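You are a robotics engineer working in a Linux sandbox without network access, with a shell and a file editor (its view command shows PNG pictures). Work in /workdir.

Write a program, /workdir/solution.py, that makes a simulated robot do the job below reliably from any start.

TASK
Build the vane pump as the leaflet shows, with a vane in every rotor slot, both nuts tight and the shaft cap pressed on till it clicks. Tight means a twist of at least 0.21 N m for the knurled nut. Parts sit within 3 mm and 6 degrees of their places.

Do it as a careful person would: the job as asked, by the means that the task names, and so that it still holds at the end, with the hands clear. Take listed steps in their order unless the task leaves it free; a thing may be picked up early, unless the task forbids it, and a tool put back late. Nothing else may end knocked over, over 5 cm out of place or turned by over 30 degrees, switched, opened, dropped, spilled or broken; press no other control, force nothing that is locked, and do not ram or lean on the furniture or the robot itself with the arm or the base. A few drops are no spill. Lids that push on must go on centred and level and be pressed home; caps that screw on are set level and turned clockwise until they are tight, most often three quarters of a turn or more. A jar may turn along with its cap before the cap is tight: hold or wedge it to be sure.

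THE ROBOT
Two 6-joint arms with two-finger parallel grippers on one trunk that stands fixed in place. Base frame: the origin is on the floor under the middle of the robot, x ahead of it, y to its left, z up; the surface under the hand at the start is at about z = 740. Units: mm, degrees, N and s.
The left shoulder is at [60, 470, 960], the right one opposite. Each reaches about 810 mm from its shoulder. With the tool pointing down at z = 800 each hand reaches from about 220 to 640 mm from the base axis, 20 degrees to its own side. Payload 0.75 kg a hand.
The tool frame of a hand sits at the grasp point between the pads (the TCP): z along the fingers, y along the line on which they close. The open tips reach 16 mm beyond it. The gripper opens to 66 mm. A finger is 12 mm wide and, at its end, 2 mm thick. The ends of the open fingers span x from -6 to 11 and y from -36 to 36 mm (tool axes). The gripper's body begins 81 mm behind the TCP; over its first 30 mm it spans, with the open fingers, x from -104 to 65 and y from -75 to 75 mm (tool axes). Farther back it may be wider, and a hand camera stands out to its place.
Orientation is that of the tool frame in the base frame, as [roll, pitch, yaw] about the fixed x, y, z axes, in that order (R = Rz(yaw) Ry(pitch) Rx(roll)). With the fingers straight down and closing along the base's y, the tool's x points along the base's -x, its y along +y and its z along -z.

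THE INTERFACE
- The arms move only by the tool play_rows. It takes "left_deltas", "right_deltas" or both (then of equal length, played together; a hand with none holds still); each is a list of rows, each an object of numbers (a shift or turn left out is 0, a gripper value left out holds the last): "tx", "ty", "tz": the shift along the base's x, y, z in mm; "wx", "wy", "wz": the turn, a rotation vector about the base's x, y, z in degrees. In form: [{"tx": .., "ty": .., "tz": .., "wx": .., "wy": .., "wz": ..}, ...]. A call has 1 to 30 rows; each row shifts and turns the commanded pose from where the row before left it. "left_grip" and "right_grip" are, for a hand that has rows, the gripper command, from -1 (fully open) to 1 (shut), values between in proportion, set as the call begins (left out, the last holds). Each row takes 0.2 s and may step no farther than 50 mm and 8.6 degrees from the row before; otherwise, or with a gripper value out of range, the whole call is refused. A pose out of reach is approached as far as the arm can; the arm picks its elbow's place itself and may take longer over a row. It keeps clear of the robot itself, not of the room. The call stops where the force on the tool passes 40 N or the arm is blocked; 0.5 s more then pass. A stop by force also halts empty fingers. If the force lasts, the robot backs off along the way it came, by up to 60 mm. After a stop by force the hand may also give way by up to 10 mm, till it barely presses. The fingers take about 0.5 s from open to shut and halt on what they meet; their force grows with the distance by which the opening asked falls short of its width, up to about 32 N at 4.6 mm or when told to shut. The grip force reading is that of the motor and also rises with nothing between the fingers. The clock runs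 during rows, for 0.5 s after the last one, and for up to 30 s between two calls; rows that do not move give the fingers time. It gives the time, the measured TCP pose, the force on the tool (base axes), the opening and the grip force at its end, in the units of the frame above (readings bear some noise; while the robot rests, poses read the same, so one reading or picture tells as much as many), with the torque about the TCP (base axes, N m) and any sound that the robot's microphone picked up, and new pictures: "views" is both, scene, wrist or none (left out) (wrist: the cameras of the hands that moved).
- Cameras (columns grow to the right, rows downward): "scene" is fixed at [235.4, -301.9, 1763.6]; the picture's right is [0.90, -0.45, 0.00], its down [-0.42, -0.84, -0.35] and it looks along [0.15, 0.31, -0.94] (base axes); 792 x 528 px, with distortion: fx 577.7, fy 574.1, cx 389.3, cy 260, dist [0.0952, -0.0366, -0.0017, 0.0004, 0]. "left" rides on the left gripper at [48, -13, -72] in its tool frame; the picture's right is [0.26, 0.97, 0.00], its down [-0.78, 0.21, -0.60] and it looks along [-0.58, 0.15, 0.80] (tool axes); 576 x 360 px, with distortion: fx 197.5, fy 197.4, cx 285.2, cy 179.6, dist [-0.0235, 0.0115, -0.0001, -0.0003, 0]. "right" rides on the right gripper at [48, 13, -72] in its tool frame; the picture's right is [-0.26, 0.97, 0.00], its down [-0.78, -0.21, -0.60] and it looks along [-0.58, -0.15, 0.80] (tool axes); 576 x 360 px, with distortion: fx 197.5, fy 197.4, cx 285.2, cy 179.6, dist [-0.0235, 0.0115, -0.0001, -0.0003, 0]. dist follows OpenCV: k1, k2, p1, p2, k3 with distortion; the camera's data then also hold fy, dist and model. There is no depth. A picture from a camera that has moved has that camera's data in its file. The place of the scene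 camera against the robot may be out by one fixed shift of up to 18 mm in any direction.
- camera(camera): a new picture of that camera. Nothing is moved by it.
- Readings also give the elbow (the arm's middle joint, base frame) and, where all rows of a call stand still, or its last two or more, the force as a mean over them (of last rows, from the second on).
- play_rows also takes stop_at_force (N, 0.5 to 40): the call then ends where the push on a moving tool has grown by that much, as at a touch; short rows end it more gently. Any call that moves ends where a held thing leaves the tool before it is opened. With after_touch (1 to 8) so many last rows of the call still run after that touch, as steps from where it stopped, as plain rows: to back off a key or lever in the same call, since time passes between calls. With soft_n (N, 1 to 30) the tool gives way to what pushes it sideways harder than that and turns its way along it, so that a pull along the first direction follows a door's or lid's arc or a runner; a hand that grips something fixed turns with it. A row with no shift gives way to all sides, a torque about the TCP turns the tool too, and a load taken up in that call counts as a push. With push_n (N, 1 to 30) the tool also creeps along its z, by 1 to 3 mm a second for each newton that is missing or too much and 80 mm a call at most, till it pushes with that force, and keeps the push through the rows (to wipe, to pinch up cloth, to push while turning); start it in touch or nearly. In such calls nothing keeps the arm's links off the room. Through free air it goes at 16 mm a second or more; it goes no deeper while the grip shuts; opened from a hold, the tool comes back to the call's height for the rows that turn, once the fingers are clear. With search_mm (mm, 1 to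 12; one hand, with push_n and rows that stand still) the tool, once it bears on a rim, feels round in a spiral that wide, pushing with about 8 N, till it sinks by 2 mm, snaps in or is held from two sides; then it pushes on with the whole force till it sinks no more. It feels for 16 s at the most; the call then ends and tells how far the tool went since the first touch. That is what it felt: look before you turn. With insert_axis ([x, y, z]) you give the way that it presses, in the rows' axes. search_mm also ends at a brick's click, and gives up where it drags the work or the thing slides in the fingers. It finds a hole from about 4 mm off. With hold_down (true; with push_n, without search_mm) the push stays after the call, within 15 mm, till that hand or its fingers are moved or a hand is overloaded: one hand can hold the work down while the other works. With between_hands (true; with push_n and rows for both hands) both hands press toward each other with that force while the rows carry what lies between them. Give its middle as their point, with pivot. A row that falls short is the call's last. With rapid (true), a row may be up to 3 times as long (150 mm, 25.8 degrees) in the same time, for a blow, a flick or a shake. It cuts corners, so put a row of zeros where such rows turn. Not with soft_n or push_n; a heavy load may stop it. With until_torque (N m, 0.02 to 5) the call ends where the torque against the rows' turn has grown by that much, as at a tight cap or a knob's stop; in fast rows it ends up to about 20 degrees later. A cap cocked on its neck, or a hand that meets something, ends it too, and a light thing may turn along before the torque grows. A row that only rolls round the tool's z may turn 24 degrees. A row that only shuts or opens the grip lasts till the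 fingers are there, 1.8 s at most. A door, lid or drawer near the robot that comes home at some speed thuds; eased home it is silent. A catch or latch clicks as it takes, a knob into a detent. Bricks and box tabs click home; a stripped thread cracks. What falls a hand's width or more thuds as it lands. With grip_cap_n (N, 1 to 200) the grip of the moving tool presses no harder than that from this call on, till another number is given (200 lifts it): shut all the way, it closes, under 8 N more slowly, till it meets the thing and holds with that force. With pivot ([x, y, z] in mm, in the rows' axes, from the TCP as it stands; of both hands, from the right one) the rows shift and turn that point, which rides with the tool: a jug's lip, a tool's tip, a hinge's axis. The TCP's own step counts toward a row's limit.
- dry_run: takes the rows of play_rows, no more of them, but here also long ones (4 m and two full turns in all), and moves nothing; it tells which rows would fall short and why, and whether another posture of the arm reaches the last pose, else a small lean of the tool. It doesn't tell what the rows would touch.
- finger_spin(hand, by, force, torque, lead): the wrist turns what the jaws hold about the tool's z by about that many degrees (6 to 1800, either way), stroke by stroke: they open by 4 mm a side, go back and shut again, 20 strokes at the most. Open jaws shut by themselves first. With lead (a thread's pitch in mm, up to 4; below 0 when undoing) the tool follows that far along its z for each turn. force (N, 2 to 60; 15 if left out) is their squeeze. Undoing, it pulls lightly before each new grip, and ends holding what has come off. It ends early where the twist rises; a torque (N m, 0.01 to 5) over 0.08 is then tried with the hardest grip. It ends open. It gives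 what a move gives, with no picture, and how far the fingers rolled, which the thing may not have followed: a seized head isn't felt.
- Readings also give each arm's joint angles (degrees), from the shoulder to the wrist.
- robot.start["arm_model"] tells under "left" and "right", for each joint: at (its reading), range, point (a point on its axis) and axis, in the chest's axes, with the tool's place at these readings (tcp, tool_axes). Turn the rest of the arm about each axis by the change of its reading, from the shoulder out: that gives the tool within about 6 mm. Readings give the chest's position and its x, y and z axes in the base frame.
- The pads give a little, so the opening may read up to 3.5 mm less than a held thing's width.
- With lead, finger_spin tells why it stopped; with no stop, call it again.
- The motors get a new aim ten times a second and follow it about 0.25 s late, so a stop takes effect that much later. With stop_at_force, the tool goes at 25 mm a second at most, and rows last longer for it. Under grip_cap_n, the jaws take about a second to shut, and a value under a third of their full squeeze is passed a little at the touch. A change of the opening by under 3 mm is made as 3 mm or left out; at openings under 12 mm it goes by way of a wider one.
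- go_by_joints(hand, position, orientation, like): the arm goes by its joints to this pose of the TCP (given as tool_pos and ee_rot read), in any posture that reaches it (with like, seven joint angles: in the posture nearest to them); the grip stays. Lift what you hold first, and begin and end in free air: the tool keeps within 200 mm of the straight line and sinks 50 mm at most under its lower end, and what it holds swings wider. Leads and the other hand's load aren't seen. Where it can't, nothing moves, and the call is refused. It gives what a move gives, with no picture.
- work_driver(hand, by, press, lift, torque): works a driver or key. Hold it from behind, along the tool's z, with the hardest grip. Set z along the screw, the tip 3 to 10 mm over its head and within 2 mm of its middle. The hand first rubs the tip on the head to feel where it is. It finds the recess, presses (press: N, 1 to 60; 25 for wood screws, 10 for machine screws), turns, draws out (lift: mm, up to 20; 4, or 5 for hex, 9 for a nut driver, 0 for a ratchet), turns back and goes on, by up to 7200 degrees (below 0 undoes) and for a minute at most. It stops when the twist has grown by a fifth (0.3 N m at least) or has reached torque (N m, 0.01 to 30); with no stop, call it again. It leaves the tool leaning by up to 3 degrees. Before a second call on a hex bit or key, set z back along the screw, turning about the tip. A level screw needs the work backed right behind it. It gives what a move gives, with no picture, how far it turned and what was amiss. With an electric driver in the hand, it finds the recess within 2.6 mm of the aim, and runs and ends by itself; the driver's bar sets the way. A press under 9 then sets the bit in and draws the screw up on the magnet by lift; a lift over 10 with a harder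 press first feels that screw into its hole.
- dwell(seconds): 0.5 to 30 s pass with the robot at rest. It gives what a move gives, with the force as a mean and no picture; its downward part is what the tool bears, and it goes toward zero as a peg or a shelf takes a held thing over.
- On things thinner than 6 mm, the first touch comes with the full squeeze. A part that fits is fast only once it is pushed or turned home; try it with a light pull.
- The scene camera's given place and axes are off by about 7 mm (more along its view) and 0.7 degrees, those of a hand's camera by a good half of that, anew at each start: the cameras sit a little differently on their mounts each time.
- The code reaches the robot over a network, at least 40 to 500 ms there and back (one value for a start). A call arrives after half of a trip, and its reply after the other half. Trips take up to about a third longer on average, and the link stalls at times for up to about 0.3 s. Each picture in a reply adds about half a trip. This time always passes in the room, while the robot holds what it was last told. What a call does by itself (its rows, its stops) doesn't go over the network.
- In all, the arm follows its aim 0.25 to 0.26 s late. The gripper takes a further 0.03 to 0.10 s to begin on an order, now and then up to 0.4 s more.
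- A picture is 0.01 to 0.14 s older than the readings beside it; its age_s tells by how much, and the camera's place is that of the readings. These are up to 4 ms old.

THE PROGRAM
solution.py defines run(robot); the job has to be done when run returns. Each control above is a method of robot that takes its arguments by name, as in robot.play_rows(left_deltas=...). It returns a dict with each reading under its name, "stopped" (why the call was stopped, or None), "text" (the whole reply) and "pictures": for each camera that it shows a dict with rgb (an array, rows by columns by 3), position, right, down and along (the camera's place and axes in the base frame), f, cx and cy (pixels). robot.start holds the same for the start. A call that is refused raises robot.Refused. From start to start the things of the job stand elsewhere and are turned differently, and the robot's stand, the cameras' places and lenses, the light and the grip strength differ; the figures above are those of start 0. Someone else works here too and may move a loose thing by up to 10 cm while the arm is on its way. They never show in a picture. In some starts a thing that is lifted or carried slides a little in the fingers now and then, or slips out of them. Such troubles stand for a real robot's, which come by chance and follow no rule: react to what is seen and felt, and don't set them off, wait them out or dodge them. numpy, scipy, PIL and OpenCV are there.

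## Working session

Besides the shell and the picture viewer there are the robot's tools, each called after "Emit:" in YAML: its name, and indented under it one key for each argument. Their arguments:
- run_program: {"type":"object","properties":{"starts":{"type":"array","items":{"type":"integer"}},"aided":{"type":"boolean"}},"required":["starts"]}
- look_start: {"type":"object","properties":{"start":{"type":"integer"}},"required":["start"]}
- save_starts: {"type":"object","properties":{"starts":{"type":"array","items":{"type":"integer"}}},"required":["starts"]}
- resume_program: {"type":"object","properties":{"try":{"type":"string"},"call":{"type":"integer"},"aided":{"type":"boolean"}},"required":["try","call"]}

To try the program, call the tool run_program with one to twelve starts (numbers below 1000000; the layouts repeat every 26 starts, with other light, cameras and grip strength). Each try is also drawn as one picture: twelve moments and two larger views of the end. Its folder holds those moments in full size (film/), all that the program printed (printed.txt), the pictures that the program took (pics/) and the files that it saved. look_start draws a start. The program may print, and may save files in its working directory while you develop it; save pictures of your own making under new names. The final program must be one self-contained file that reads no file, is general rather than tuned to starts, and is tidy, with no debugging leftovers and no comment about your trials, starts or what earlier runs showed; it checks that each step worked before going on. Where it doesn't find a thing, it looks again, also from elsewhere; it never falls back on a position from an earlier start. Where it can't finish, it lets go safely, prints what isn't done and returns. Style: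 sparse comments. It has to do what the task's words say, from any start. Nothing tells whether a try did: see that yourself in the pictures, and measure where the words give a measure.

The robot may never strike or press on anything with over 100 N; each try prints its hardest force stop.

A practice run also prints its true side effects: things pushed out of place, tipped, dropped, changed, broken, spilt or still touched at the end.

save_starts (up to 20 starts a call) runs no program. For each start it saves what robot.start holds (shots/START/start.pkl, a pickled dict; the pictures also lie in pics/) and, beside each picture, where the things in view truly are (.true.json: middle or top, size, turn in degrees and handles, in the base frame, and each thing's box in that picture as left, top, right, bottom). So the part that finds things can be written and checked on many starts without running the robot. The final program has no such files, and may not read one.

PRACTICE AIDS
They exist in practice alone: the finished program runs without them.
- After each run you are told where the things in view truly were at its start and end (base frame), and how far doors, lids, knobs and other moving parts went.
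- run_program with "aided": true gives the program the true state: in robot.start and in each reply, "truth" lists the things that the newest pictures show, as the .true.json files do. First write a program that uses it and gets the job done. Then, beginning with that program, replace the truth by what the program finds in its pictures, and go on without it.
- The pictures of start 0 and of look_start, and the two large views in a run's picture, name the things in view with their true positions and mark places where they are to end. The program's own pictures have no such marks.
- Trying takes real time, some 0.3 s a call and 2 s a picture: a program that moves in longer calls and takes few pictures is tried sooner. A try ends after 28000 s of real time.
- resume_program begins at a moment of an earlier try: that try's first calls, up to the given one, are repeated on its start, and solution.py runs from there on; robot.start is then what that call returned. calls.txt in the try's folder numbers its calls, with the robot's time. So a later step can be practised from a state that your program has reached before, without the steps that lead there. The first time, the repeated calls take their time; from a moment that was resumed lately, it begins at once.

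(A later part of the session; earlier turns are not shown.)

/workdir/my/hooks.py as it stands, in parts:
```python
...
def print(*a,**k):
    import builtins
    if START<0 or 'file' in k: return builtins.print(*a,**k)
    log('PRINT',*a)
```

```bash
cd /workdir && ls runs/041_start220/pics; cat runs/041_start220/calls.txt | cut -c1-200; rm -f my/a.png; python -c "
import cv2,glob,numpy as np
fs=sorted(glob.glob('runs/041_start220/pics/*left.png'))
ims=[cv2.imread(f) for f in fs][:6]
while len(ims)%2: ims.append(ims[0]*0)
cv2.imwrite('my/a.png',np.vstack([np.hstack(ims[i:i+2]) for i in range(0,len(ims),2)]))"; grep -n "def calibrate" -A48 src/f_world.py
```

```text
000_left.json
000_left.png
000_right.json
000_right.png
000_scene.json
000_scene.png
003_left.json
003_left.png
006_left.json
006_left.png
008_left.json
008_left.png
011_left.json
011_left.png
013_left.json
013_left.png
1 2.2 s go_by_joints
2 3.8 s play_rows
3 4.9 s play_rows
4 7.0 s play_rows
5 8.1 s play_rows
6 10.1 s play_rows
7 11.1 s play_rows
8 12.9 s play_rows
9 13.9 s play_rows
10 15.9 s play_rows
11 16.9 s play_rows
12 18.7 s play_rows
13 20.0 s play_rows
230:    def calibrate(self, picture, hand):
231-        """Finds where a hand's camera sits from the outline of its fingers."""
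232-        view, shape = View(picture, (62, 110)), hand_shape(round(hand.opening, 1))
233-        view.faint = 5.0
234-        M, A = self.relative(hand.camera, hand)
235-        keep = view.shows(xf(M, shape.P))
236-        sight = Sight(view, shape.P[keep], shape.D[keep], np.ones(keep.sum()))
237-        cov = A @ self.P @ A.T
238-        wide = min(max(2 * sight.blur(M, cov), 2), 14)
239-        poses = [sight.settle(M, M, cov, np.geomspace(spread, 1.2, 14)) for spread in (wide, wide / 2)]
240-        M = max(poses + [sight.search(M, cov)[0]], key=sight.score)
241-        if sight.score(M) < 0.68:
242-            return False
243-        self.absorb(hand.camera, hand, M, lambda: {hand: sight})
244-        return True
245-
246-    def candidates(self, view, camera, kind, rest, area, count):
247-        """Poses, turned about the vertical from rest, where the picture has the kind's colour: (value, pose)."""
248-        spots, skin = xf(rest, kind.spots), xf(rest, kind.shape.skin)
249-        level = spots[:, 2].min() if kind is LEAFLET else spots[:, 2].mean()
250-        spots = spots[np.abs(spots[:, 2] - level) < 30, :2]
251-        step = float(np.clip(kind.radius / 14, 1.5, 5))
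252-        pad = norm(skin[:, :2], axis=1).max() + 14
253-        x, y = np.meshgrid(np.arange(area[0] - pad, area[1] + pad, step), np.arange(area[2] - pad, area[3] + pad, step))
254-        points, eye = np.stack([x, y, 0 * x + level], -1), camera.pose()[:3, 3]
255-        C = xf(inv(camera.pose()), points)
256-        like = np.where(view.shows(C), view.sample(view.likeness(kind.colour), C), 0.25).astype(np.float32)
257-        lit = like > 0.3
258-        behind = C[lit] * (eye[2] - TABLE) / (eye[2] - level)
259-        like[lit] *= 1 - 0.6 * hidden(self.solids_but(camera, BOARD, TRAY), np.zeros(3), behind)
260-        like = cv2.GaussianBlur(like, (0, 0), 1.0)
261-        ground = view.ground_edges(xf(inv(camera.pose()), points)) if kind is BRONZE else None
262-        rim = np.array([(skin[np.argmax(skin @ d)] + 11 * d)[:2] for d in FACES[:16]])
263-        if kind is LEAFLET:
264-            rim = np.r_[spots - (22, 0), [(4, -222), (4, 222)] * 2]
265-        period = kind.period if tilt_of(rest) < 10 or tilt_of(rest) > 170 else 360
266-        yaws = np.arange(-30, 31, 5) if kind is LEAFLET else np.arange(0, period, 10 if kind.radius > 80 else 15) - 180
267-        best, best_yaw, n = np.full(like.shape, -1, np.float32), np.zeros(like.shape), int(pad / step) + 4
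268-        for yaw in yaws if len(yaws) else [0]:
269-            kernel = np.zeros((2 * n + 1,) * 2, np.float32)
270-            for P, weight in ((spots, 1), (rim, -0.7)):
271-                u, v = (P @ rz(yaw)[:2, :2].T / step + n + 0.5).astype(int).T
272-                np.add.at(kernel, (v, u), weight / len(P))
273-            value = cv2.filter2D(like, -1, kernel)
274-            if kind is BRONZE:
275-                value = 0.4 * value + outline_match(ground, xf(flat(yaw=yaw), kind.shape.P), kind.shape.D @ rz(yaw).T, step, n)
276-            best_yaw[value > best] = yaw
277-            best = np.maximum(best, value)
278-        inside = (x > area[0]) & (x < area[1]) & (y > area[2]) & (y < area[3])
```

View /workdir/my/a.png

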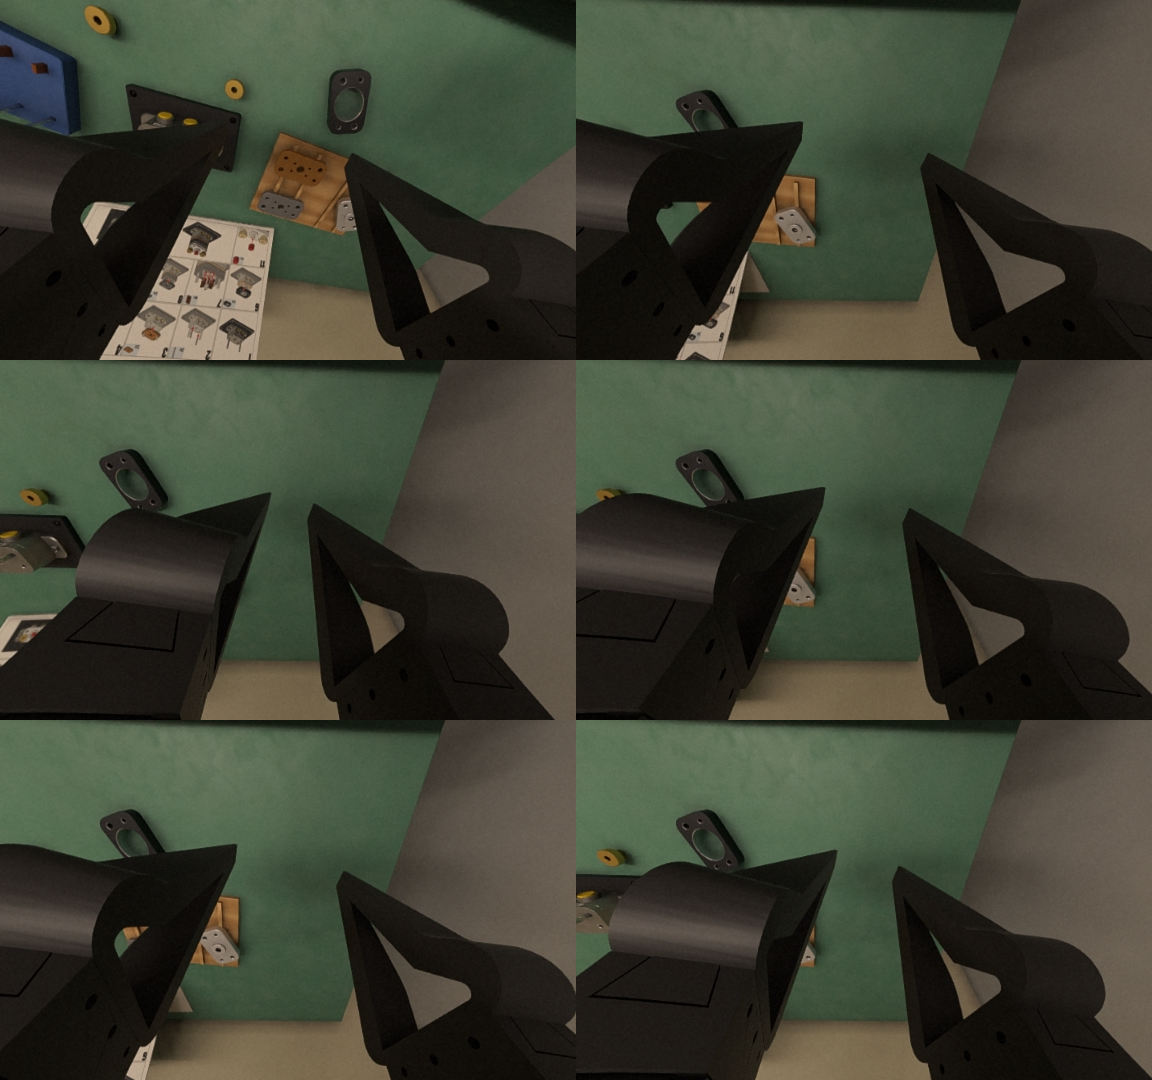

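```bash
cd /workdir && cat runs/041_start220/pics/003_left.json; echo; cat src/d_view.py; sed -n 1,229p src/f_world.py
```

```text
{"position": [256.9, 397.4, 1072.2], "right": [0.0087, 0.9996, 0.0296], "down": [0.8595, -0.0225, 0.5106], "along": [0.511, 0.021, -0.8593], "f": 197.5, "cx": 285.2, "cy": 179.6, "fy": 197.4, "dist": [-0.0235, 0.0115, -0.0001, -0.0003, 0], "model": "radial", "age_s": 0.022}
# ---------------------------------------------------------------- pictures

class View:
    """One picture: its lens, its stated pose and its fields of edges and colours."""

    def __init__(self, picture, tones=(0, 255)):
        self.rgb = np.asarray(picture['rgb'])
        self.size = np.array(self.rgb.shape[1::-1])
        u, _, vt = np.linalg.svd(np.array([picture['right'], picture['down'], picture['along']], float).T)
        self.pose = frame(picture['position'], u @ vt)
        self.K = np.array([[picture['f'], 0, picture['cx']],
                           [0, picture.get('fy', picture['f']), picture['cy']], [0, 0, 1]], float)
        self.dist = np.array(picture.get('dist', np.zeros(5)), float)
        self.limit = (self.rays([(0, 0), self.size])[:, :2] ** 2).sum(1).max() * 1.1
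        soft = cv2.GaussianBlur(np.sqrt(np.clip(self.rgb, *tones).astype(np.float32) + 10) * 16, (0, 0), 0.75)
        gx, gy = (cv2.Scharr(soft, -1, *d, scale=1 / 32) for d in ((1, 0), (0, 1)))
        self.energy = np.dstack([(gx * gx - gy * gy).sum(2), (2 * gx * gy).sum(2)])
        strength = np.hypot(self.energy[..., 0], self.energy[..., 1])
        self.faint = max(2.6 * np.sqrt(np.median(strength[::3, ::3])), 3.0)
        self.field = self.energy / (strength + (1.5 * self.faint) ** 2)[..., None]
        self.colours = {}

    def tints(self):
        """Each pixel's colour, less the camera's cast as it shows on the green table."""
        r, g, b = cv2.split(np.log(cv2.GaussianBlur(self.rgb.astype(np.float32), (0, 0), 0.7) + 4))
        r, b = r - g, b - g
        table = (r + b < -0.3) & (np.abs(r - b) < 0.55) & (g > 3.7)
        if table.mean() > 0.06:
            r, b = r - np.median(r[table]) + TABLE_TINT[0], b - np.median(b[table]) + TABLE_TINT[1]
        return r, b, g

    def likeness(self, colour):
        if colour not in self.colours:
            off = sum(((c - m) / s) ** 2 for c, m, s in zip(self.tints, *COLOURS[colour]))
            self.colours[colour] = 1 / (1 + (off / 4) ** 3)
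        return self.colours[colour]

    def sample(self, image, C):
        uv = np.clip(self.pixels(C) + 0.5, 0, self.size - 1).astype(int)
        return image[uv[..., 1], uv[..., 0]]

    def ground_edges(self, C):
        """The field of edge directions in the axes of a grid of points C."""
        uv = self.pixels(C)
        e = self.sample(cv2.GaussianBlur(self.field, (0, 0), 1.0), C) * self.shows(C)[..., None]
        half = np.arctan2(e[..., 1], e[..., 0]) / 2
        nx, ny = ((np.gradient(uv, axis=k) * np.stack([np.cos(half), np.sin(half)], -1)).sum(-1) for k in (1, 0))
        out = np.dstack([nx * nx - ny * ny, 2 * nx * ny]) * (norm(e, axis=-1) / (nx * nx + ny * ny + 1e-9))[..., None]
        return cv2.GaussianBlur(out.astype(np.float32), (0, 0), 0.7)

    def pixels(self, C):
        z = np.maximum(C[..., 2], 1e-3)
        x, y = C[..., 0] / z, C[..., 1] / z
        r = np.minimum(x * x + y * y, self.limit)
        k1, k2, p1, p2, k3 = self.dist
        g = 1 + r * (k1 + r * (k2 + r * k3))
        return np.stack([self.K[0, 0] * (x * g + 2 * p1 * x * y + p2 * (r + 2 * x * x)) + self.K[0, 2],
                         self.K[1, 1] * (y * g + p1 * (r + 2 * y * y) + 2 * p2 * x * y) + self.K[1, 2]], -1)

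    def rays(self, uv):
        n = cv2.undistortPoints(np.array(uv, float).reshape(-1, 1, 2), self.K, self.dist)[:, 0]
        return np.c_[n, np.ones(len(n))]

    def shows(self, C):
        uv = self.pixels(C)
        return (C[..., 2] > 15) & (uv > 3).all(-1) & (uv < self.size - 4).all(-1)

    def normals(self, C, D):
        """Pixels of edge samples, the edges' normals there and the pixel length each stands for."""
        uv, ahead = self.pixels(np.stack([C, C + 0.05 * D]))
        t = (ahead - uv) * 20
        length = norm(t, axis=-1) + 1e-9
        return uv, t[..., ::-1] * (1, -1) / length[..., None], length * SPACING

    def edges_near(self, uv, n, spread):
        """Offset along n of the likeliest edge near each pixel, and the trust in it."""
        reach = int(2.2 * spread + 2)
        d = np.arange(-reach, reach + 0.1, 0.5)
        at = (uv[:, None] + d[None, :, None] * n[:, None]).astype(np.float32)
        e = cv2.remap(self.energy, at[..., 0], at[..., 1], cv2.INTER_CUBIC)
        g = np.sqrt(np.maximum(e[..., 0] * (n[:, :1] ** 2 - n[:, 1:] ** 2) + e[..., 1] * 2 * n[:, :1] * n[:, 1:], 0))
        a, b, c = g[:, :-2], g[:, 1:-1], g[:, 2:]
        peak = (b >= a) & (b > c)
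        offset = d[1:-1] + peak * 0.25 * (a - c) / np.minimum(a - 2 * b + c, -1e-6)
        trust = peak * b * b / (b * b + self.faint ** 2) * np.exp(-0.5 * (offset / spread) ** 2)
        pick = np.arange(len(uv)), (trust * (b + 3 * self.faint) ** 0.3).argmax(1)
        return offset[pick], trust[pick]


class Sight:
    """Edge samples P, D of a thing that should show in a view; M below is its pose in the camera."""

    def __init__(self, view, P, D, weight):
        self.view, self.P, self.D, self.weight = view, P, D, weight
        self.size = weight.sum()

    @classmethod
    def of(cls, view, shape, M, screens=(), most=300):
        """screens are solids, in the camera's frame, that may hide the shape."""
        eye = inv(M)[:3, 3]
        P, D = shape.outline(eye)
        keep = view.shows(xf(M, P)) & ~hidden(shape.solids, eye, P)
        P, D = P[keep], D[keep]
        length = view.normals(xf(M, P), D @ M[:3, :3].T)[2]
        step = max(2.0, length.sum() / most)
        keep = np.diff(np.floor(np.cumsum(length) / step), prepend=0) > 0
        keep[keep] = ~hidden(screens, np.zeros(3), xf(M, P[keep]))
        return cls(view, P[keep], D[keep], np.clip(length[keep], step, max(step, 6.0)) / 4)

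    def project(self, M):
        return self.view.normals(xf(M, self.P), self.D @ M[:3, :3].T)[:2]

    def score(self, M, spread=1.0):
        """Share of the edges that the picture bears out."""
        if len(self.P) < 4:
            return 0.0
        return np.average(self.view.edges_near(*self.project(M), spread)[1], weights=self.weight)

    def slopes(self, M, n):
        """How far each sample moves along n for a small shift and turn of the thing in its own axes."""
        C = xf(M, self.P)
        a = n * self.view.K[[0, 1], [0, 1]] / C[:, 2:]
        a = np.c_[a, -(a * C[:, :2]).sum(1) / C[:, 2]] @ M[:3, :3]
        return np.c_[a, np.cross(self.P, a) * DEG]

    def blur(self, M, cov):
        """How many pixels the edges may be off, given the pose's covariance."""
        J = self.slopes(M, self.project(M)[1])
        return np.sqrt(np.percentile(((J @ cov) * J).sum(1), 80).clip(0))

    def terms(self, M, spread):
        uv, n = self.project(M)
        offset, trust = self.view.edges_near(uv, n, spread)
        J = self.slopes(M, n)
        w = trust * self.weight / (0.6 + 0.5 * spread ** 2)
        return J.T @ (J * w[:, None]), J.T @ (w * offset)

    def settle(self, M, prior, cov, spreads):
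        """Pose near M that fits the edges best, drawn toward prior by its covariance."""
        for spread in spreads:
            H, g = self.terms(M, spread)
            M = M @ nudge(np.linalg.solve(np.eye(6) + cov @ H, cov @ g - local_delta(prior, M)))
        return M

    def shifts(self, M, reach, count=3):
        """Poses like M, shifted in the picture by up to reach, that lie best on its edges: (score, pose)."""
        uv, n = self.project(M)
        field = cv2.copyMakeBorder(self.view.field, reach, reach, reach, reach, cv2.BORDER_CONSTANT)
        windows = np.lib.stride_tricks.sliding_window_view(field, (2 * reach + 1,) * 2, axis=(0, 1))
        u, v = np.clip(uv.round(), 0, self.view.size - 1).astype(int).T
        direction = np.c_[n[:, 0] ** 2 - n[:, 1] ** 2, 2 * n[:, 0] * n[:, 1]] * (self.weight / self.size)[:, None]
        total = cv2.GaussianBlur(np.tensordot(direction.astype(np.float32), windows[v, u], 2), (0, 0), 0.9)
        v, u = np.nonzero(total >= cv2.dilate(total, np.ones((5, 5))))
        found, middle = [], uv.mean(0)
        for i in np.argsort(-total[v, u])[:count]:
            a, b = (r / norm(r) for r in self.view.rays([middle, middle + (u[i] - reach, v[i] - reach)]))
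            found.append((total[v[i], u[i]], frame(R=turn(np.cross(a, b) / DEG)) @ M))
        return found

    def search(self, prior, cov, tries=4):
        """The pose within the prior's covariance that the picture bears out best, and its score."""
        blur, starts = self.blur(prior, cov), [prior]
        information = np.linalg.inv(cov + np.eye(6) * 1e-3)

        def surprise(M):
            d = local_delta(prior, M)
            return d @ information @ d

        if blur > 1.6:
            J = self.slopes(prior, self.project(prior)[1])
            n = self.project(prior)[1]
            J -= n @ np.linalg.lstsq(n, J, rcond=1e-3)[0]
            root = np.linalg.cholesky(cov + np.eye(6) * 1e-6)
            _, warp, modes = np.linalg.svd(J @ root / np.sqrt(len(J)), full_matrices=False)
            steps = [np.linspace(-2.2, 2.2, 2 * min(int(w / 1.3), most) + 1) if w > 1.3 else [0]
                     for w, most in zip(warp, (3, 1))]
            found = []
            for a in itertools.product(*steps):
                for value, M in self.shifts(prior @ nudge(root @ modes[:2].T @ a), int(min(3 * blur + 2, 45))):
                    found.append((value - 0.004 * np.dot(a, a), M))
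            starts += [M for _, M in sorted(found, key=lambda f: -f[0])[:tries]]
        wide = min(max(blur, 1.3), 3.0)
        poses = [self.settle(M, prior, cov, (wide, wide, 0.5 * wide + 0.6, 1.3, 1.1)) for M in starts]
        scores = [self.score(M) - surprise(M) * min(0.006, 0.25 / self.size) for M in poses]
        return poses[int(np.argmax(scores))], max(scores)


# ---------------------------------------------------------------- what is known, and how well

STATES = 204
FLOOR = np.diag([0.1, 0.1, 0.1, 0.15, 0.15, 0.15]) ** 2
JOINT_ERROR = np.array([0.8, 1.0, 1.0, 2.0, 2.0, 2.5])
JOINT_PLAY = np.array([0.25, 0.35, 0.35, 0.7, 0.7, 0.7])


class Node:
    """A pose under a parent; its error has six entries in the world's covariance."""

    def __init__(self, world, parent=None, M=np.eye(4), sigma=np.zeros(6)):
        self.world, self.index = world, world.claim(self)
        self.put(parent, M, sigma)

    def put(self, parent, M, sigma):
        self.parent, self.M = parent, M
        self.world.P[self.index] = self.world.P[:, self.index] = 0
        self.doubt(sigma)

    def doubt(self, sigma):
        sigma = np.asarray(sigma, float)
        self.world.P[self.index, self.index] += sigma if sigma.ndim == 2 else np.diag(sigma ** 2)

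    def pose(self):
        return self.parent.pose() @ self.M if self.parent else self.M

    def slope(self):
        J = self.parent.slope() if self.parent else np.zeros((6, STATES))
        J[:, self.index] += adjoint(self.pose())
        return J

    def correct(self, dx):
        self.M = self.M @ nudge(dx[self.index])


class Hand:
    """A tool frame: the joints as read, plus a lasting error and a play that changes as they move."""

    def __init__(self, world, name):
        self.world, self.name, self.parent = world, name, None
        self.index, self.play_index = world.claim(self), world.claim()
        self.q, self.offset, self.play = None, np.zeros(6), np.zeros(6)
        self.opening = OPEN
        world.P[self.index, self.index] = np.diag(JOINT_ERROR ** 2)
        world.P[self.play_index, self.play_index] = np.diag(JOINT_PLAY ** 2)
        self.camera = Node(world, self, CAMERA[name], (2.5, 3.2, 5.5, 0.35, 0.35, 0.35))

    def read(self, q, opening):
        if self.q is not None:
            step = np.abs(q - self.q)
            self.forget(np.where(step > 0.05, step, 0).clip(0, 1.5) / 40 + norm(step) / 70)
        self.q, self.opening = q, opening

    def forget(self, amount):
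        keep, P, i = np.exp(-amount * np.ones(6)), self.world.P, self.play_index
        self.play *= keep
        P[i] *= keep[:, None]
        P[:, i] *= keep
        P[i, i] += np.diag(JOINT_PLAY ** 2 * (1 - keep ** 2))

    def loosen(self):
        self.world.P[self.play_index, self.play_index] += np.diag(1.5 * JOINT_PLAY) ** 2

    def unlearn(self):
        self.world.P[self.index, self.index] += np.diag(JOINT_ERROR) ** 2

    def error(self):
        return self.offset + self.play

    def joints(self):
        return self.q + self.error()

    def pose(self):
        return forward(self.name, self.joints())

    def slope(self):
        J = np.zeros((6, STATES))
        J[:, self.index] = J[:, self.play_index] = jacobian(self.name, self.joints(), np.zeros(3))
        return J

    def correct(self, dx):
        self.offset += dx[self.index]
        self.play += dx[self.play_index]

    def shape(self):
        return hand_shape(round(self.opening))


class Thing(Node):
    def __init__(self, world, kind):
        super().__init__(world)
        self.kind, self.known, self.seen, self.fell = kind, False, False, False
        self.score = self.size = 0.0
        world.things.append(self)

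    def put(self, parent, M, sigma):
        super().put(parent, M, sigma)
        self.known = self.seen = True

    def root(self):
        return self.parent.root() if isinstance(self.parent, Thing) else self

    def middle(self):
        return xf(self.pose(), self.kind.middle)

    def oriented(self):
        """Whether a turn about the vertical shows on it."""
        return bool(self.kind.period) or abs(self.pose()[2, 2]) < 0.7

    def unsettle(self, across, height, tilt, yaw):
        self.doubt(lying_doubt(self.pose(), across, height, tilt, yaw * self.oriented()))

    def solids(self, M=np.eye(4)):
        M = M @ self.pose()
        return [s.at(M) for s in self.kind.shape.solids]


class World:
    """Poses of hands, cameras and things, kept in one Kalman filter that is fed with edges."""

    def __init__(self):
        self.P, self.nodes, self.used, self.things = np.zeros((STATES, STATES)), [], 0, []
        self.hands = {name: Hand(self, name) for name in SIDES}
        self.scene = Node(self)

    def claim(self, node=None):
        self.nodes += [node] if node else []
        self.used += 6
        return slice(self.used - 6, self.used)

    def known(self):
        return [t for t in self.things if t.known]

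    def correct(self, dx):
        for node in self.nodes:
            node.correct(dx)

    def relative(self, camera, node):
        """The node's pose in the camera's frame, and its slope by the state in the node's own axes."""
        pose = node.pose()
        return inv(camera.pose()) @ pose, adjoint(inv(pose)) @ (node.slope() - camera.slope())

    def screens(self, camera):
        """Solids in the camera's frame, by their owner."""
        back = inv(camera.pose())
        out = {t: t.solids(back) for t in self.known()}
        for hand in self.hands.values():
            solids, M = hand.shape().solids, back @ hand.pose()
            out[hand] = [s.at(M, 0.9) for s in solids[:4]] if camera.parent is hand else [s.at(M, 1.5) for s in solids]
        return out

    def solids_but(self, camera, *kinds):
        return [s for owner, solids in self.screens(camera).items() if getattr(owner, 'kind', None) not in kinds for s in solids]

    def sights(self, view, camera, things):
        screens, back = self.screens(camera), inv(camera.pose())
        out = {}
        for t in things:
            M = back @ t.pose()
            if view.shows(xf(M, t.kind.shape.skin[::3])).any():
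                sight = Sight.of(view, t.kind.shape, M, [s for o, solids in screens.items() if o is not t for s in solids])
                if len(sight.P) >= 4:
                    out[t] = sight
        return out

    def absorb(self, camera, lead, M, sights):
        """Takes in the edges of the sights, starting with lead at pose M in the camera."""
        now, A = self.relative(camera, lead)
        total = self.P @ A.T @ np.linalg.solve(A @ self.P @ A.T + FLOOR * 0.1, local_delta(now, M))
        self.correct(total)
        sights = sights()
        if not sights:
            self.correct(-total)
            return sights
        for spread in (1.6, 1.3, 1.0, 1.0):
            rows, pulls = [], []
            for node, sight in sights.items():
                M, A = self.relative(camera, node)
                H, g = sight.terms(M, spread)
                soften = np.linalg.inv(np.eye(6) + H @ FLOOR)
                rows.append((A, soften @ H @ A))
                pulls.append(soften @ g)
            A, HA = (np.vstack(part) for part in zip(*rows))
            gain = np.linalg.solve(np.eye(len(A)) + A @ self.P @ HA.T, A @ self.P).T
            dx = gain @ (np.concatenate(pulls) + HA @ total) - total
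            self.correct(dx)
            total += dx
        self.P -= gain @ HA @ self.P
        self.P = (self.P + self.P.T) / 2
        return sights

    def match(self, view, camera, group):
        """Where a view has a group of things that lie firmly together: (the first one's pose, score), or None."""
        sights, lead = self.sights(view, camera, group), group[0]
        if sum(s.size for s in sights.values()) < 7:
            return None
        M, A = self.relative(camera, lead)
        inner = {t: inv(lead.pose()) @ t.pose() for t in sights}
        whole = Sight(view, np.vstack([xf(inner[t], s.P) for t, s in sights.items()]),
                      np.vstack([s.D @ inner[t][:3, :3].T for t, s in sights.items()]),
                      np.concatenate([s.weight for s in sights.values()]))
        return whole.search(M, A @ self.P @ A.T + FLOOR)

    def accept(self, view, camera, group, M):
        for t, sight in self.absorb(camera, group[0], M, lambda: self.sights(view, camera, group)).items():
            score = sight.score(self.relative(camera, t)[0])
            t.score = (t.score * t.size + score * sight.size) / (t.size + sight.size)
            t.size += sight.size

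    def observe(self, view, camera, group, least, *wideners):
        """Fits a group to a view. If it fits poorly, each widener makes room for a fit that has to be clearly better."""
        found = self.match(view, camera, group)
        for widen in wideners:
            if found and found[1] < least + 0.15:
                before = self.P.copy()
                widen()
                wider = self.match(view, camera, group)
                if wider and wider[1] > max(found[1], least + 0.03) + 0.12:
                    found = wider
                else:
                    self.P[:] = before
        if found and found[1] > least:
            self.accept(view, camera, group, found[0])
        return bool(found) and found[1] > least

    def group(self, lead):
        return [lead] + [t for t in self.known() if t is not lead and t.root() is lead]
```

```bash
cd /workdir && cat > /tmp/w/cal.py <<'E'
import glob,json,cv2,numpy as np,sys
out=[]
for d in sorted(glob.glob('runs/0[234]*_start*')):
    for side in ('left','right'):
        fs=sorted(glob.glob(d+'/pics/*_%s.png'%side))
        if len(fs)<2: continue
        im=cv2.imread(fs[1])[...,::-1].astype(float)
        g=im[:110]; m=(g[...,1]>1.15*g[...,0])&(g[...,1]>1.1*g[...,2])
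        if m.mean()<0.05: continue
        fing=im[300:350,20:60].reshape(-1,3)
        out.append((np.median(g[m],0)[1],d,side,np.median(g[m],0),np.median(fing,0),np.median(im[...,1]),np.percentile(im[...,1],[60,70,75,80])))
out.sort(key=lambda o:o[0])
seen=set()
for o in out[:10]+out[len(out)//2:len(out)//2+2]+out[-5:]: print(*o[1:])
print(len(out))
E
python /tmp/w/cal.py; grep -n "calibrate" -B2 -A10 my/hooks.py | head -40; grep -h -i "calib" runs/039*/printed.txt | head
```

```text
runs/034_start140 right [21. 39. 33.] [16. 23. 24.] 134.0 [142. 152. 156. 160.]
runs/041_start220 left [ 81. 100.  76.] [15. 13.  8.] 73.0 [79. 85. 89. 96.]
runs/022_start12 right [ 78. 103.  79.] [36. 33. 27.] 81.0 [ 90. 101. 109. 112.]
runs/041_start221 left [ 97. 115.  88.] [11.  8.  6.] 92.0 [ 99. 107. 114. 122.]
runs/024_start28 right [ 94. 120.  93.] [17. 16. 12.] 110.0 [118. 124. 127. 133.]
runs/026_start28 right [ 94. 120.  93.] [17. 16. 12.] 109.0 [118. 124. 127. 133.]
runs/027_start28 right [ 94. 120.  93.] [17. 16. 12.] 109.0 [118. 124. 127. 133.]
runs/034_start137 left [ 99. 120.  90.] [23. 19. 13.] 93.0 [ 99. 105. 111. 121.]
runs/040_start219 right [ 90. 121. 102.] [128. 118.  96.] 106.0 [118. 122. 125. 130.]
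runs/034_start134 right [ 91. 123. 104.] [14. 15. 13.] 105.0 [114. 122. 126. 129.]
runs/036_start160 right [113. 143. 111.] [16. 17. 12.] 119.0 [131. 141. 146. 150.]
runs/037_start186 right [111. 143. 113.] [17. 17. 14.] 116.0 [133. 141. 146. 149.]
runs/038_start196 left [147. 187. 154.] [32. 30. 24.] 142.0 [149. 159. 166. 176.]
runs/039_start196 left [146. 187. 154.] [32. 30. 24.] 142.0 [149. 159. 166. 176.]
runs/040_start210 right [152. 193. 150.] [25. 25. 19.] 158.0 [185. 193. 197. 199.]
runs/038_start196 right [153. 194. 160.] [30. 29. 25.] 172.0 [185. 193. 196. 199.]
runs/039_start196 right [153. 194. 161.] [30. 29. 25.] 172.0 [186. 194. 197. 200.]
118
```

Emit:
save_starts:
  starts: [220,221,222,223,224,225,226,227,228,229,230,231,232,233,234,235,236,237,238,239]

```text
shots/220: start.pkl, pics/000_scene.true.json, pics/000_right.true.json, pics/000_left.true.json
shots/221: start.pkl, pics/000_scene.true.json, pics/000_right.true.json, pics/000_left.true.json
shots/222: start.pkl, pics/000_scene.true.json, pics/000_right.true.json, pics/000_left.true.json
shots/223: start.pkl, pics/000_scene.true.json, pics/000_right.true.json, pics/000_left.true.json
shots/224: start.pkl, pics/000_scene.true.json, pics/000_right.true.json, pics/000_left.true.json
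shots/225: start.pkl, pics/000_scene.true.json, pics/000_right.true.json, pics/000_left.true.json
shots/226: start.pkl, pics/000_scene.true.json, pics/000_right.true.json, pics/000_left.true.json
shots/227: start.pkl, pics/000_scene.true.json, pics/000_right.true.json, pics/000_left.true.json
shots/228: start.pkl, pics/000_scene.true.json, pics/000_right.true.json, pics/000_left.true.json
shots/229: start.pkl, pics/000_scene.true.json, pics/000_right.true.json, pics/000_left.true.json
shots/230: start.pkl, pics/000_scene.true.json, pics/000_right.true.json, pics/000_left.true.json
shots/231: start.pkl, pics/000_scene.true.json, pics/000_right.true.json, pics/000_left.true.json
shots/232: start.pkl, pics/000_scene.true.json, pics/000_right.true.json, pics/000_left.true.json
shots/233: start.pkl, pics/000_scene.true.json, pics/000_right.true.json, pics/000_left.true.json
shots/234: start.pkl, pics/000_scene.true.json, pics/000_right.true.json, pics/000_left.true.json
shots/235: start.pkl, pics/000_scene.true.json, pics/000_right.true.json, pics/000_left.true.json
shots/236: start.pkl, pics/000_scene.true.json, pics/000_right.true.json, pics/000_left.true.json
shots/237: start.pkl, pics/000_scene.true.json, pics/000_right.true.json, pics/000_left.true.json
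shots/238: start.pkl, pics/000_scene.true.json, pics/000_right.true.json, pics/000_left.true.json
shots/239: start.pkl, pics/000_scene.true.json, pics/000_right.true.json, pics/000_left.true.json
```

```bash
cd /workdir && ls my; grep -n "View(" src/*.py my/hooks.py; cat runs/041_start221/printed.txt; tail -40 runs/041_start221/calls.txt | head -5; ls runs/041_start221/pics | grep png | tr '\n' ' ' | cut -c1-3000
```

```text
__pycache__
a.png
arm0.py
basepos.py
bases.pkl
baseviews.pkl
baseviews2.pkl
bench.py
bench.sh
bshow.py
bsum.py
build.sh
crop.py
dev.py
dry.py
fing.pkl
fing.py
hooks.py
ideal.py
kin.py
lg.sh
m0.png
m12.png
m18.png
m24.png
m6.png
mo.py
mont.py
sum.sh
t.py
tab.py
tools.py
trayviews.pkl
vis0.py
x1.py
x10.py
x2.py
x3.py
x4.py
x5.py
x6.py
x7.py
x8.py
x9.py
x_cal.py
x_noise.py
zm.py
zz.py
src/f_world.py:232:        view, shape = View(picture, (62, 110)), hand_shape(round(hand.opening, 1))
src/i_cell.py:54:            self.views[arm] = View(picture)
src/i_cell.py:234:                yield View(self.robot.camera(camera='scene')['pictures']['scene'])
src/i_cell.py:308:        self.world.scene.put(None, View(self.robot.start['pictures']['scene']).pose, (16, 16, 20, 0.7, 0.7, 0.7))
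fitting the cam ring: the cam ring has slipped from the fingers
the cam ring is nowhere to be seen
Not done: fitting the cam ring, fitting vane 1, fitting vane 2, fitting vane 3, fitting vane 4, fitting vane 5, fitting vane 6, squaring the rotor, fitting the steel plate, fitting the cover, tightening nut 1, tightening nut 2, pressing the cap on
391 722.5 s play_rows
392 723.5 s go_by_joints
393 724.5 s play_rows
394 730.8 s play_rows
395 734.2 s play_rows
000_left.png 000_right.png 000_scene.png 003_left.png 006_left.png 011_right.png 013_right.png 019_scene.png 023_scene.png 026_scene.png 028_left.png 031_left.png 035_left.png 037_left.png 040_right.png 042_right.png 045_right.png 047_right.png 052_right.png 055_right.png 057_right.png 061_right.png 064_left.png 064_right.png 066_left.png 066_right.png 069_left.png 069_right.png 072_left.png 072_right.png 075_left.png 075_right.png 077_left.png 077_right.png 080_left.png 080_right.png 082_left.png 082_right.png 084_left.png 084_right.png 089_left.png 089_right.png 092_right.png 094_right.png 097_right.png 102_right.png 104_right.png 107_right.png 109_left.png 109_right.png 112_left.png 112_right.png 114_left.png 114_right.png 116_left.png 116_right.png 120_left.png 120_right.png 123_left.png 123_right.png 125_left.png 125_right.png 128_left.png 128_right.png 132_left.png 132_right.png 135_left.png 137_left.png 141_left.png 144_left.png 146_left.png 151_left.png 154_left.png 154_right.png 156_left.png 156_right.png 159_left.png 159_right.png 162_left.png 162_right.png 164_left.png 164_right.png 166_left.png 166_right.png 169_left.png 169_right.png 171_left.png 171_right.png 173_left.png 173_right.png 175_left.png 175_right.png 178_left.png 178_right.png 180_left.png 180_right.png 182_left.png 182_right.png 186_left.png 186_right.png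 190_right.png 192_right.png 199_right.png 203_right.png 205_right.png 209_right.png 212_left.png 212_right.png 214_left.png 214_right.png 217_left.png 217_right.png 220_left.png 220_right.png 223_left.png 223_right.png 226_left.png 226_right.png 228_left.png 228_right.png 231_left.png 231_right.png 233_left.png 233_right.png 235_left.png 235_right.png 237_left.png 237_right.png 241_left.png 241_right.png 244_right.png 246_right.png 249_right.png 253_right.png 255_right.png 258_right.png 260_left.png 260_right.png 262_left.png 262_right.png 264_left.png 264_right.png 266_left.png 266_right.png 268_left.png 268_right.png 270_left.png 270_right.png 273_left.png 273_right.png 275_left.png 275_right.png 277_left.png 277_right.png 279_left.png 279_right.png 281_left.png 281_right.png 283_left.png 283_right.png 285_left.png 285_right.png 290_left.png 290_right.png 292_left.png 294_left.png 296_left.png 298_left.png 302_scene.png 304_left.png 307_scene.png 310_scene.png 312_left.png 314_left.png 316_left.png 318_left.png 320_left.png 323_left.png 326_left.png 329_left.png 331_left.png 333_left.png 339_left.png 347_left.png 349_left.png 352_left.png 355_left.png 359_left.png 361_left.png 364_left.png 367_left.png 367_right.png 369_left.png 369_right.png 372_left.png 372_right.png 374_left.png 374_right.png 376_left.png 376_right.png 378_left.png 378_right.png 380_left.png 380_right.png 382_left.png 382_right.png 385_left.png 385_right.png 388_left.png 388_right.png 391_left.png 391_right.png 393_left.png 393_right.png 396_left.png 396_right.png 399_left.png 399_right.png 402_left.png 402_right.png 405_left.png 405_right.png 407
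```

Emit:
save_starts:
  starts: [240,241,242,243,244,245,246,247,248,249,250,251,252,253,254,255,256,257,258,259]

```text
shots/240: start.pkl, pics/000_scene.true.json, pics/000_right.true.json, pics/000_left.true.json
shots/241: start.pkl, pics/000_scene.true.json, pics/000_right.true.json, pics/000_left.true.json
shots/242: start.pkl, pics/000_scene.true.json, pics/000_right.true.json, pics/000_left.true.json
shots/243: start.pkl, pics/000_scene.true.json, pics/000_right.true.json, pics/000_left.true.json
shots/244: start.pkl, pics/000_scene.true.json, pics/000_right.true.json, pics/000_left.true.json
shots/245: start.pkl, pics/000_scene.true.json, pics/000_right.true.json, pics/000_left.true.json
shots/246: start.pkl, pics/000_scene.true.json, pics/000_right.true.json, pics/000_left.true.json
shots/247: start.pkl, pics/000_scene.true.json, pics/000_right.true.json, pics/000_left.true.json
shots/248: start.pkl, pics/000_scene.true.json, pics/000_right.true.json, pics/000_left.true.json
shots/249: start.pkl, pics/000_scene.true.json, pics/000_right.true.json, pics/000_left.true.json
shots/250: start.pkl, pics/000_scene.true.json, pics/000_right.true.json, pics/000_left.true.json
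shots/251: start.pkl, pics/000_scene.true.json, pics/000_right.true.json, pics/000_left.true.json
shots/252: start.pkl, pics/000_scene.true.json, pics/000_right.true.json, pics/000_left.true.json
shots/253: start.pkl, pics/000_scene.true.json, pics/000_right.true.json, pics/000_left.true.json
shots/254: start.pkl, pics/000_scene.true.json, pics/000_right.true.json, pics/000_left.true.json
shots/255: start.pkl, pics/000_scene.true.json, pics/000_right.true.json, pics/000_left.true.json
shots/256: start.pkl, pics/000_scene.true.json, pics/000_right.true.json, pics/000_left.true.json
shots/257: start.pkl, pics/000_scene.true.json, pics/000_right.true.json, pics/000_left.true.json
shots/258: start.pkl, pics/000_scene.true.json, pics/000_right.true.json, pics/000_left.true.json
shots/259: start.pkl, pics/000_scene.true.json, pics/000_right.true.json, pics/000_left.true.json
```

```bash
cd /workdir && cat > /tmp/w/bri.py <<'E'
import glob,json,cv2,numpy as np,sys,re
rows={}
for d in glob.glob('runs/*_start*')+glob.glob('shots/*'):
    s=int(re.findall(r'(\d+)$',d)[0])
    if s in rows: continue
    r=[]
    for side in ('scene','left','right'):
        im=cv2.imread(d+'/pics/000_%s.png'%side)
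        if im is None: break
        rr,g,b=cv2.split(np.log(cv2.GaussianBlur(im[...,::-1].astype(np.float32),(0,0),.7)+4))
        rr,b=rr-g,b-g
        table=(rr+b<-0.3)&(np.abs(rr-b)<0.55)&(g>3.7)
        r.append((np.exp(np.median(g[table]))-4 if table.any() else 0,table.mean(),np.median(rr[table]),np.median(b[table])))
    if len(r)==3: rows[s]=r
A=np.array(list(rows.values()));S=np.array(list(rows))
print(len(S))
np.set_printoptions(precision=2,suppress=True,linewidth=150)
for k,n in enumerate(('scene','left','right')):
    for j,m in enumerate(('green','share','r','b')): print(n,m,np.percentile(A[:,k,j],[0,2,10,50,90,98,100]))
    print(' darkest',S[np.argsort(A[:,k,0])[:5]],' brightest',S[np.argsort(-A[:,k,0])[:4]])
E
python /tmp/w/bri.py; rm -f my/a.png; python -c "
import cv2,glob,numpy as np
fs=['279_left','279_right','283_left','283_right','285_left','285_right','290_left','290_right','292_left','294_left']
ims=[cv2.imread('runs/041_start221/pics/%s.png'%f) for f in fs]
for i,f in zip(ims,fs): cv2.putText(i,f,(5,20),0,.6,(255,255,0),2)
ims=ims[:8]
cv2.imwrite('my/a.png',np.vstack([np.hstack(ims[i:i+2]) for i in range(0,len(ims),2)]))"; sed -n 275,300p runs/041_start221/calls.txt | tr '\n' ';'
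```

```text
125
scene green [ 83.63  93.74 102.67 114.76 135.93 145.49 154.55]
scene share [0.1  0.21 0.25 0.32 0.44 0.53 0.65]
scene r [-0.48 -0.39 -0.35 -0.3  -0.26 -0.19 -0.13]
scene b [-0.35 -0.31 -0.27 -0.23 -0.18 -0.16 -0.14]
 darkest [161 224 252 236 204]  brightest [248 259  30  22]
left green [ 87.75 100.82 108.93 124.95 147.78 160.22 163.03]
left share [0.33 0.34 0.36 0.41 0.45 0.48 0.51]
left r [-0.37 -0.36 -0.33 -0.29 -0.24 -0.18 -0.13]
left b [-0.3  -0.29 -0.27 -0.22 -0.17 -0.15 -0.12]
 darkest [220 251  17  23 221]  brightest [ 25 237  13 240]
right green [ 95.2  106.66 116.83 132.85 149.86 160.94 180.34]
right share [0.13 0.17 0.26 0.36 0.42 0.44 0.46]
right r [-0.51 -0.34 -0.32 -0.27 -0.23 -0.19 -0.18]
right b [-0.3  -0.28 -0.26 -0.22 -0.16 -0.12 -0.07]
 darkest [251 197   4  28 134]  brightest [ 59  25  66 240]
275 508.5 s play_rows;276 511.9 s play_rows;277 512.8 s play_rows;278 516.1 s play_rows;279 517.1 s play_rows;280 519.7 s play_rows;281 520.7 s play_rows;282 523.1 s play_rows;283 524.1 s go_by_joints;284 525.1 s play_rows;285 527.8 s play_rows;286 528.8 s play_rows;287 530.1 s play_rows;288 531.7 s play_rows;289 532.6 s play_rows;290 534.6 s play_rows;291 535.5 s play_rows;292 537.9 s play_rows;293 538.8 s play_rows;294 543.5 s play_rows;295 550.1 s play_rows;296 557.2 s play_rows;297 564.0 s play_rows;298 565.0 s play_rows;299 567.6 s play_rows;300 568.8 s play_rows;[ WARN:0@0.385] global loadsave.cpp:275 findDecoder imread_('runs/022_start12/pics/000_scene.png'): can't open/read file: check file path/integrity
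```

View /workdir/my/a.png

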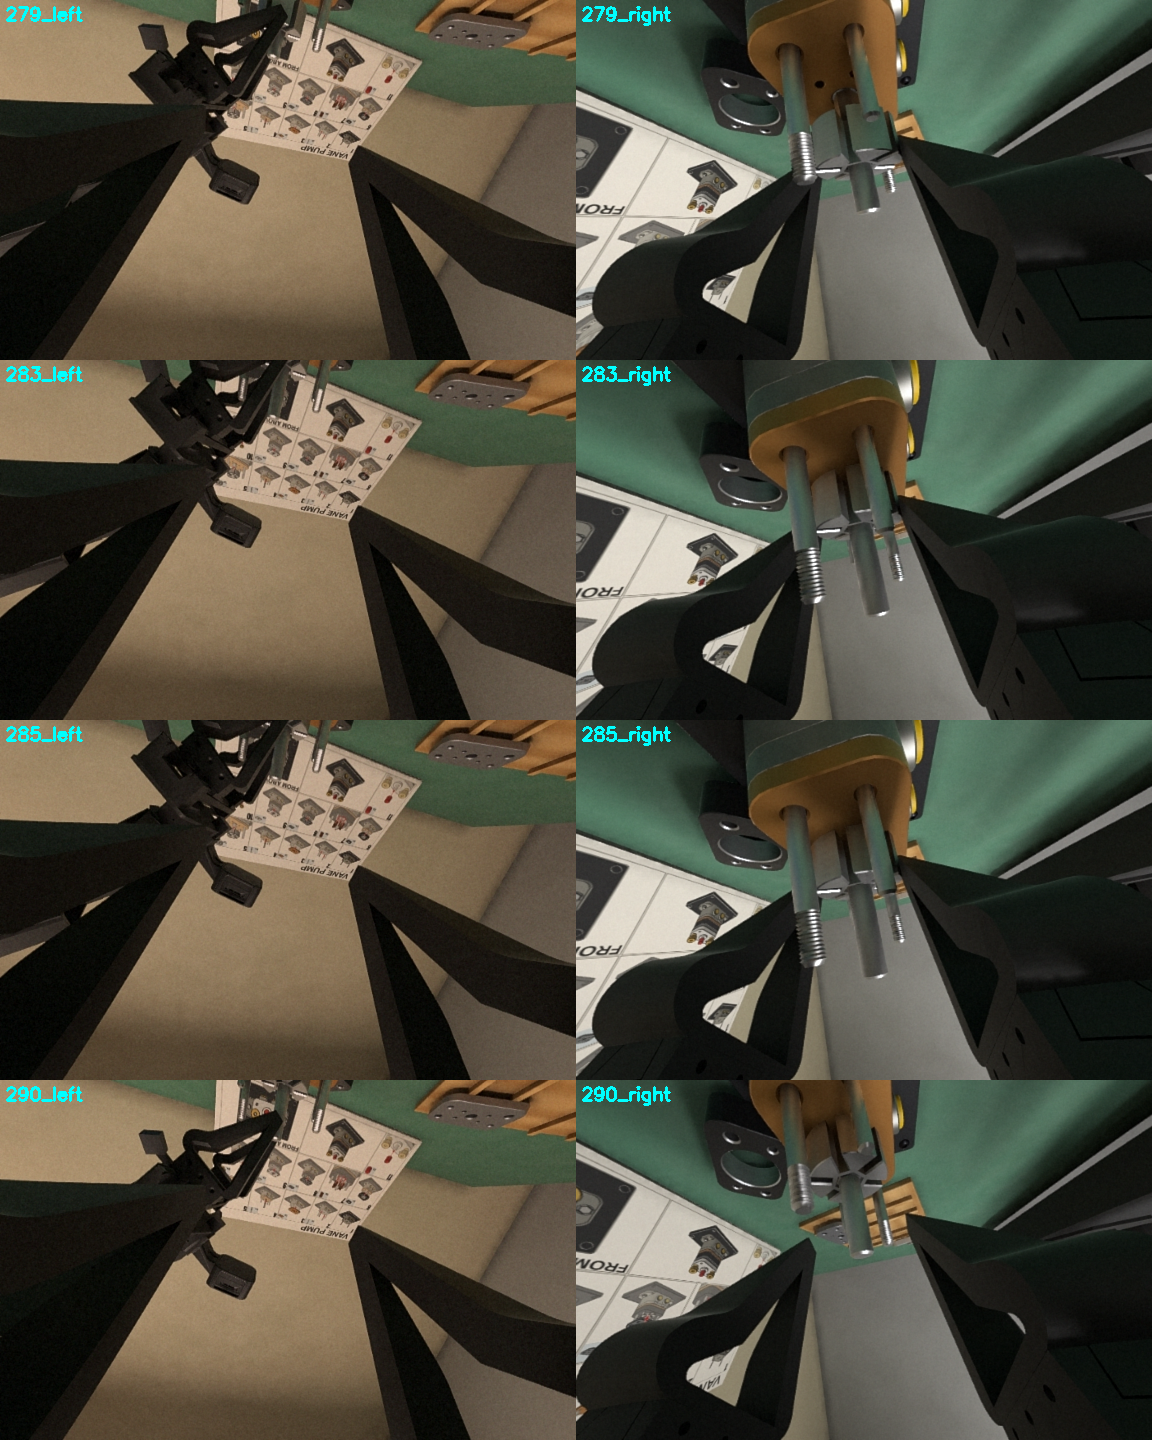

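```bash
cd /workdir && ls runs/041_start221/pics | grep png | tr '\n' ' ' | sed 's/.*396_right.png//'; cat > my/pp.py <<'E'
import cv2,sys,numpy as np
run,cols,sc=sys.argv[1],int(sys.argv[2]),float(sys.argv[3])
ims=[]
for f in sys.argv[4:]:
    n={'l':'left','r':'right','s':'scene'}[f[-1]]
    im=cv2.resize(cv2.imread('runs/%s/pics/%03d_%s.png'%(run,int(f[:-1]),n)),(576,360))
    im=cv2.resize(im,None,fx=sc,fy=sc,interpolation=cv2.INTER_AREA);cv2.putText(im,f,(5,16),0,.5,(255,255,0),1);ims.append(im)
while len(ims)%cols: ims.append(ims[0]*0)
cv2.imwrite('my/a.png',np.vstack([np.hstack(ims[i:i+cols]) for i in range(0,len(ims),cols)]))
E
rm -f my/a.png; python my/pp.py 041_start221 3 0.8 364l 372l 372r 385l 385r 396l 396r 402l 402r 405l 405r 407l
```

```text
 399_left.png 399_right.png 402_left.png 402_right.png 405_left.png 405_right.png 407_left.png 407_right.png 409_left.png 409_right.png 412_left.png 412_right.png 415_left.png 415_right.png 418_left.png 418_right.png 421_left.png 421_right.png 430_left.png 433_left.png 435_left.png 439_left.png 443_scene.png 445_left.png 448_scene.png 451_scene.png 454_right.png 456_right.png 458_left.png 460_left.png 463_right.png 465_right.png 467_left.png 469_left.png 472_right.png 474_right.png 
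```

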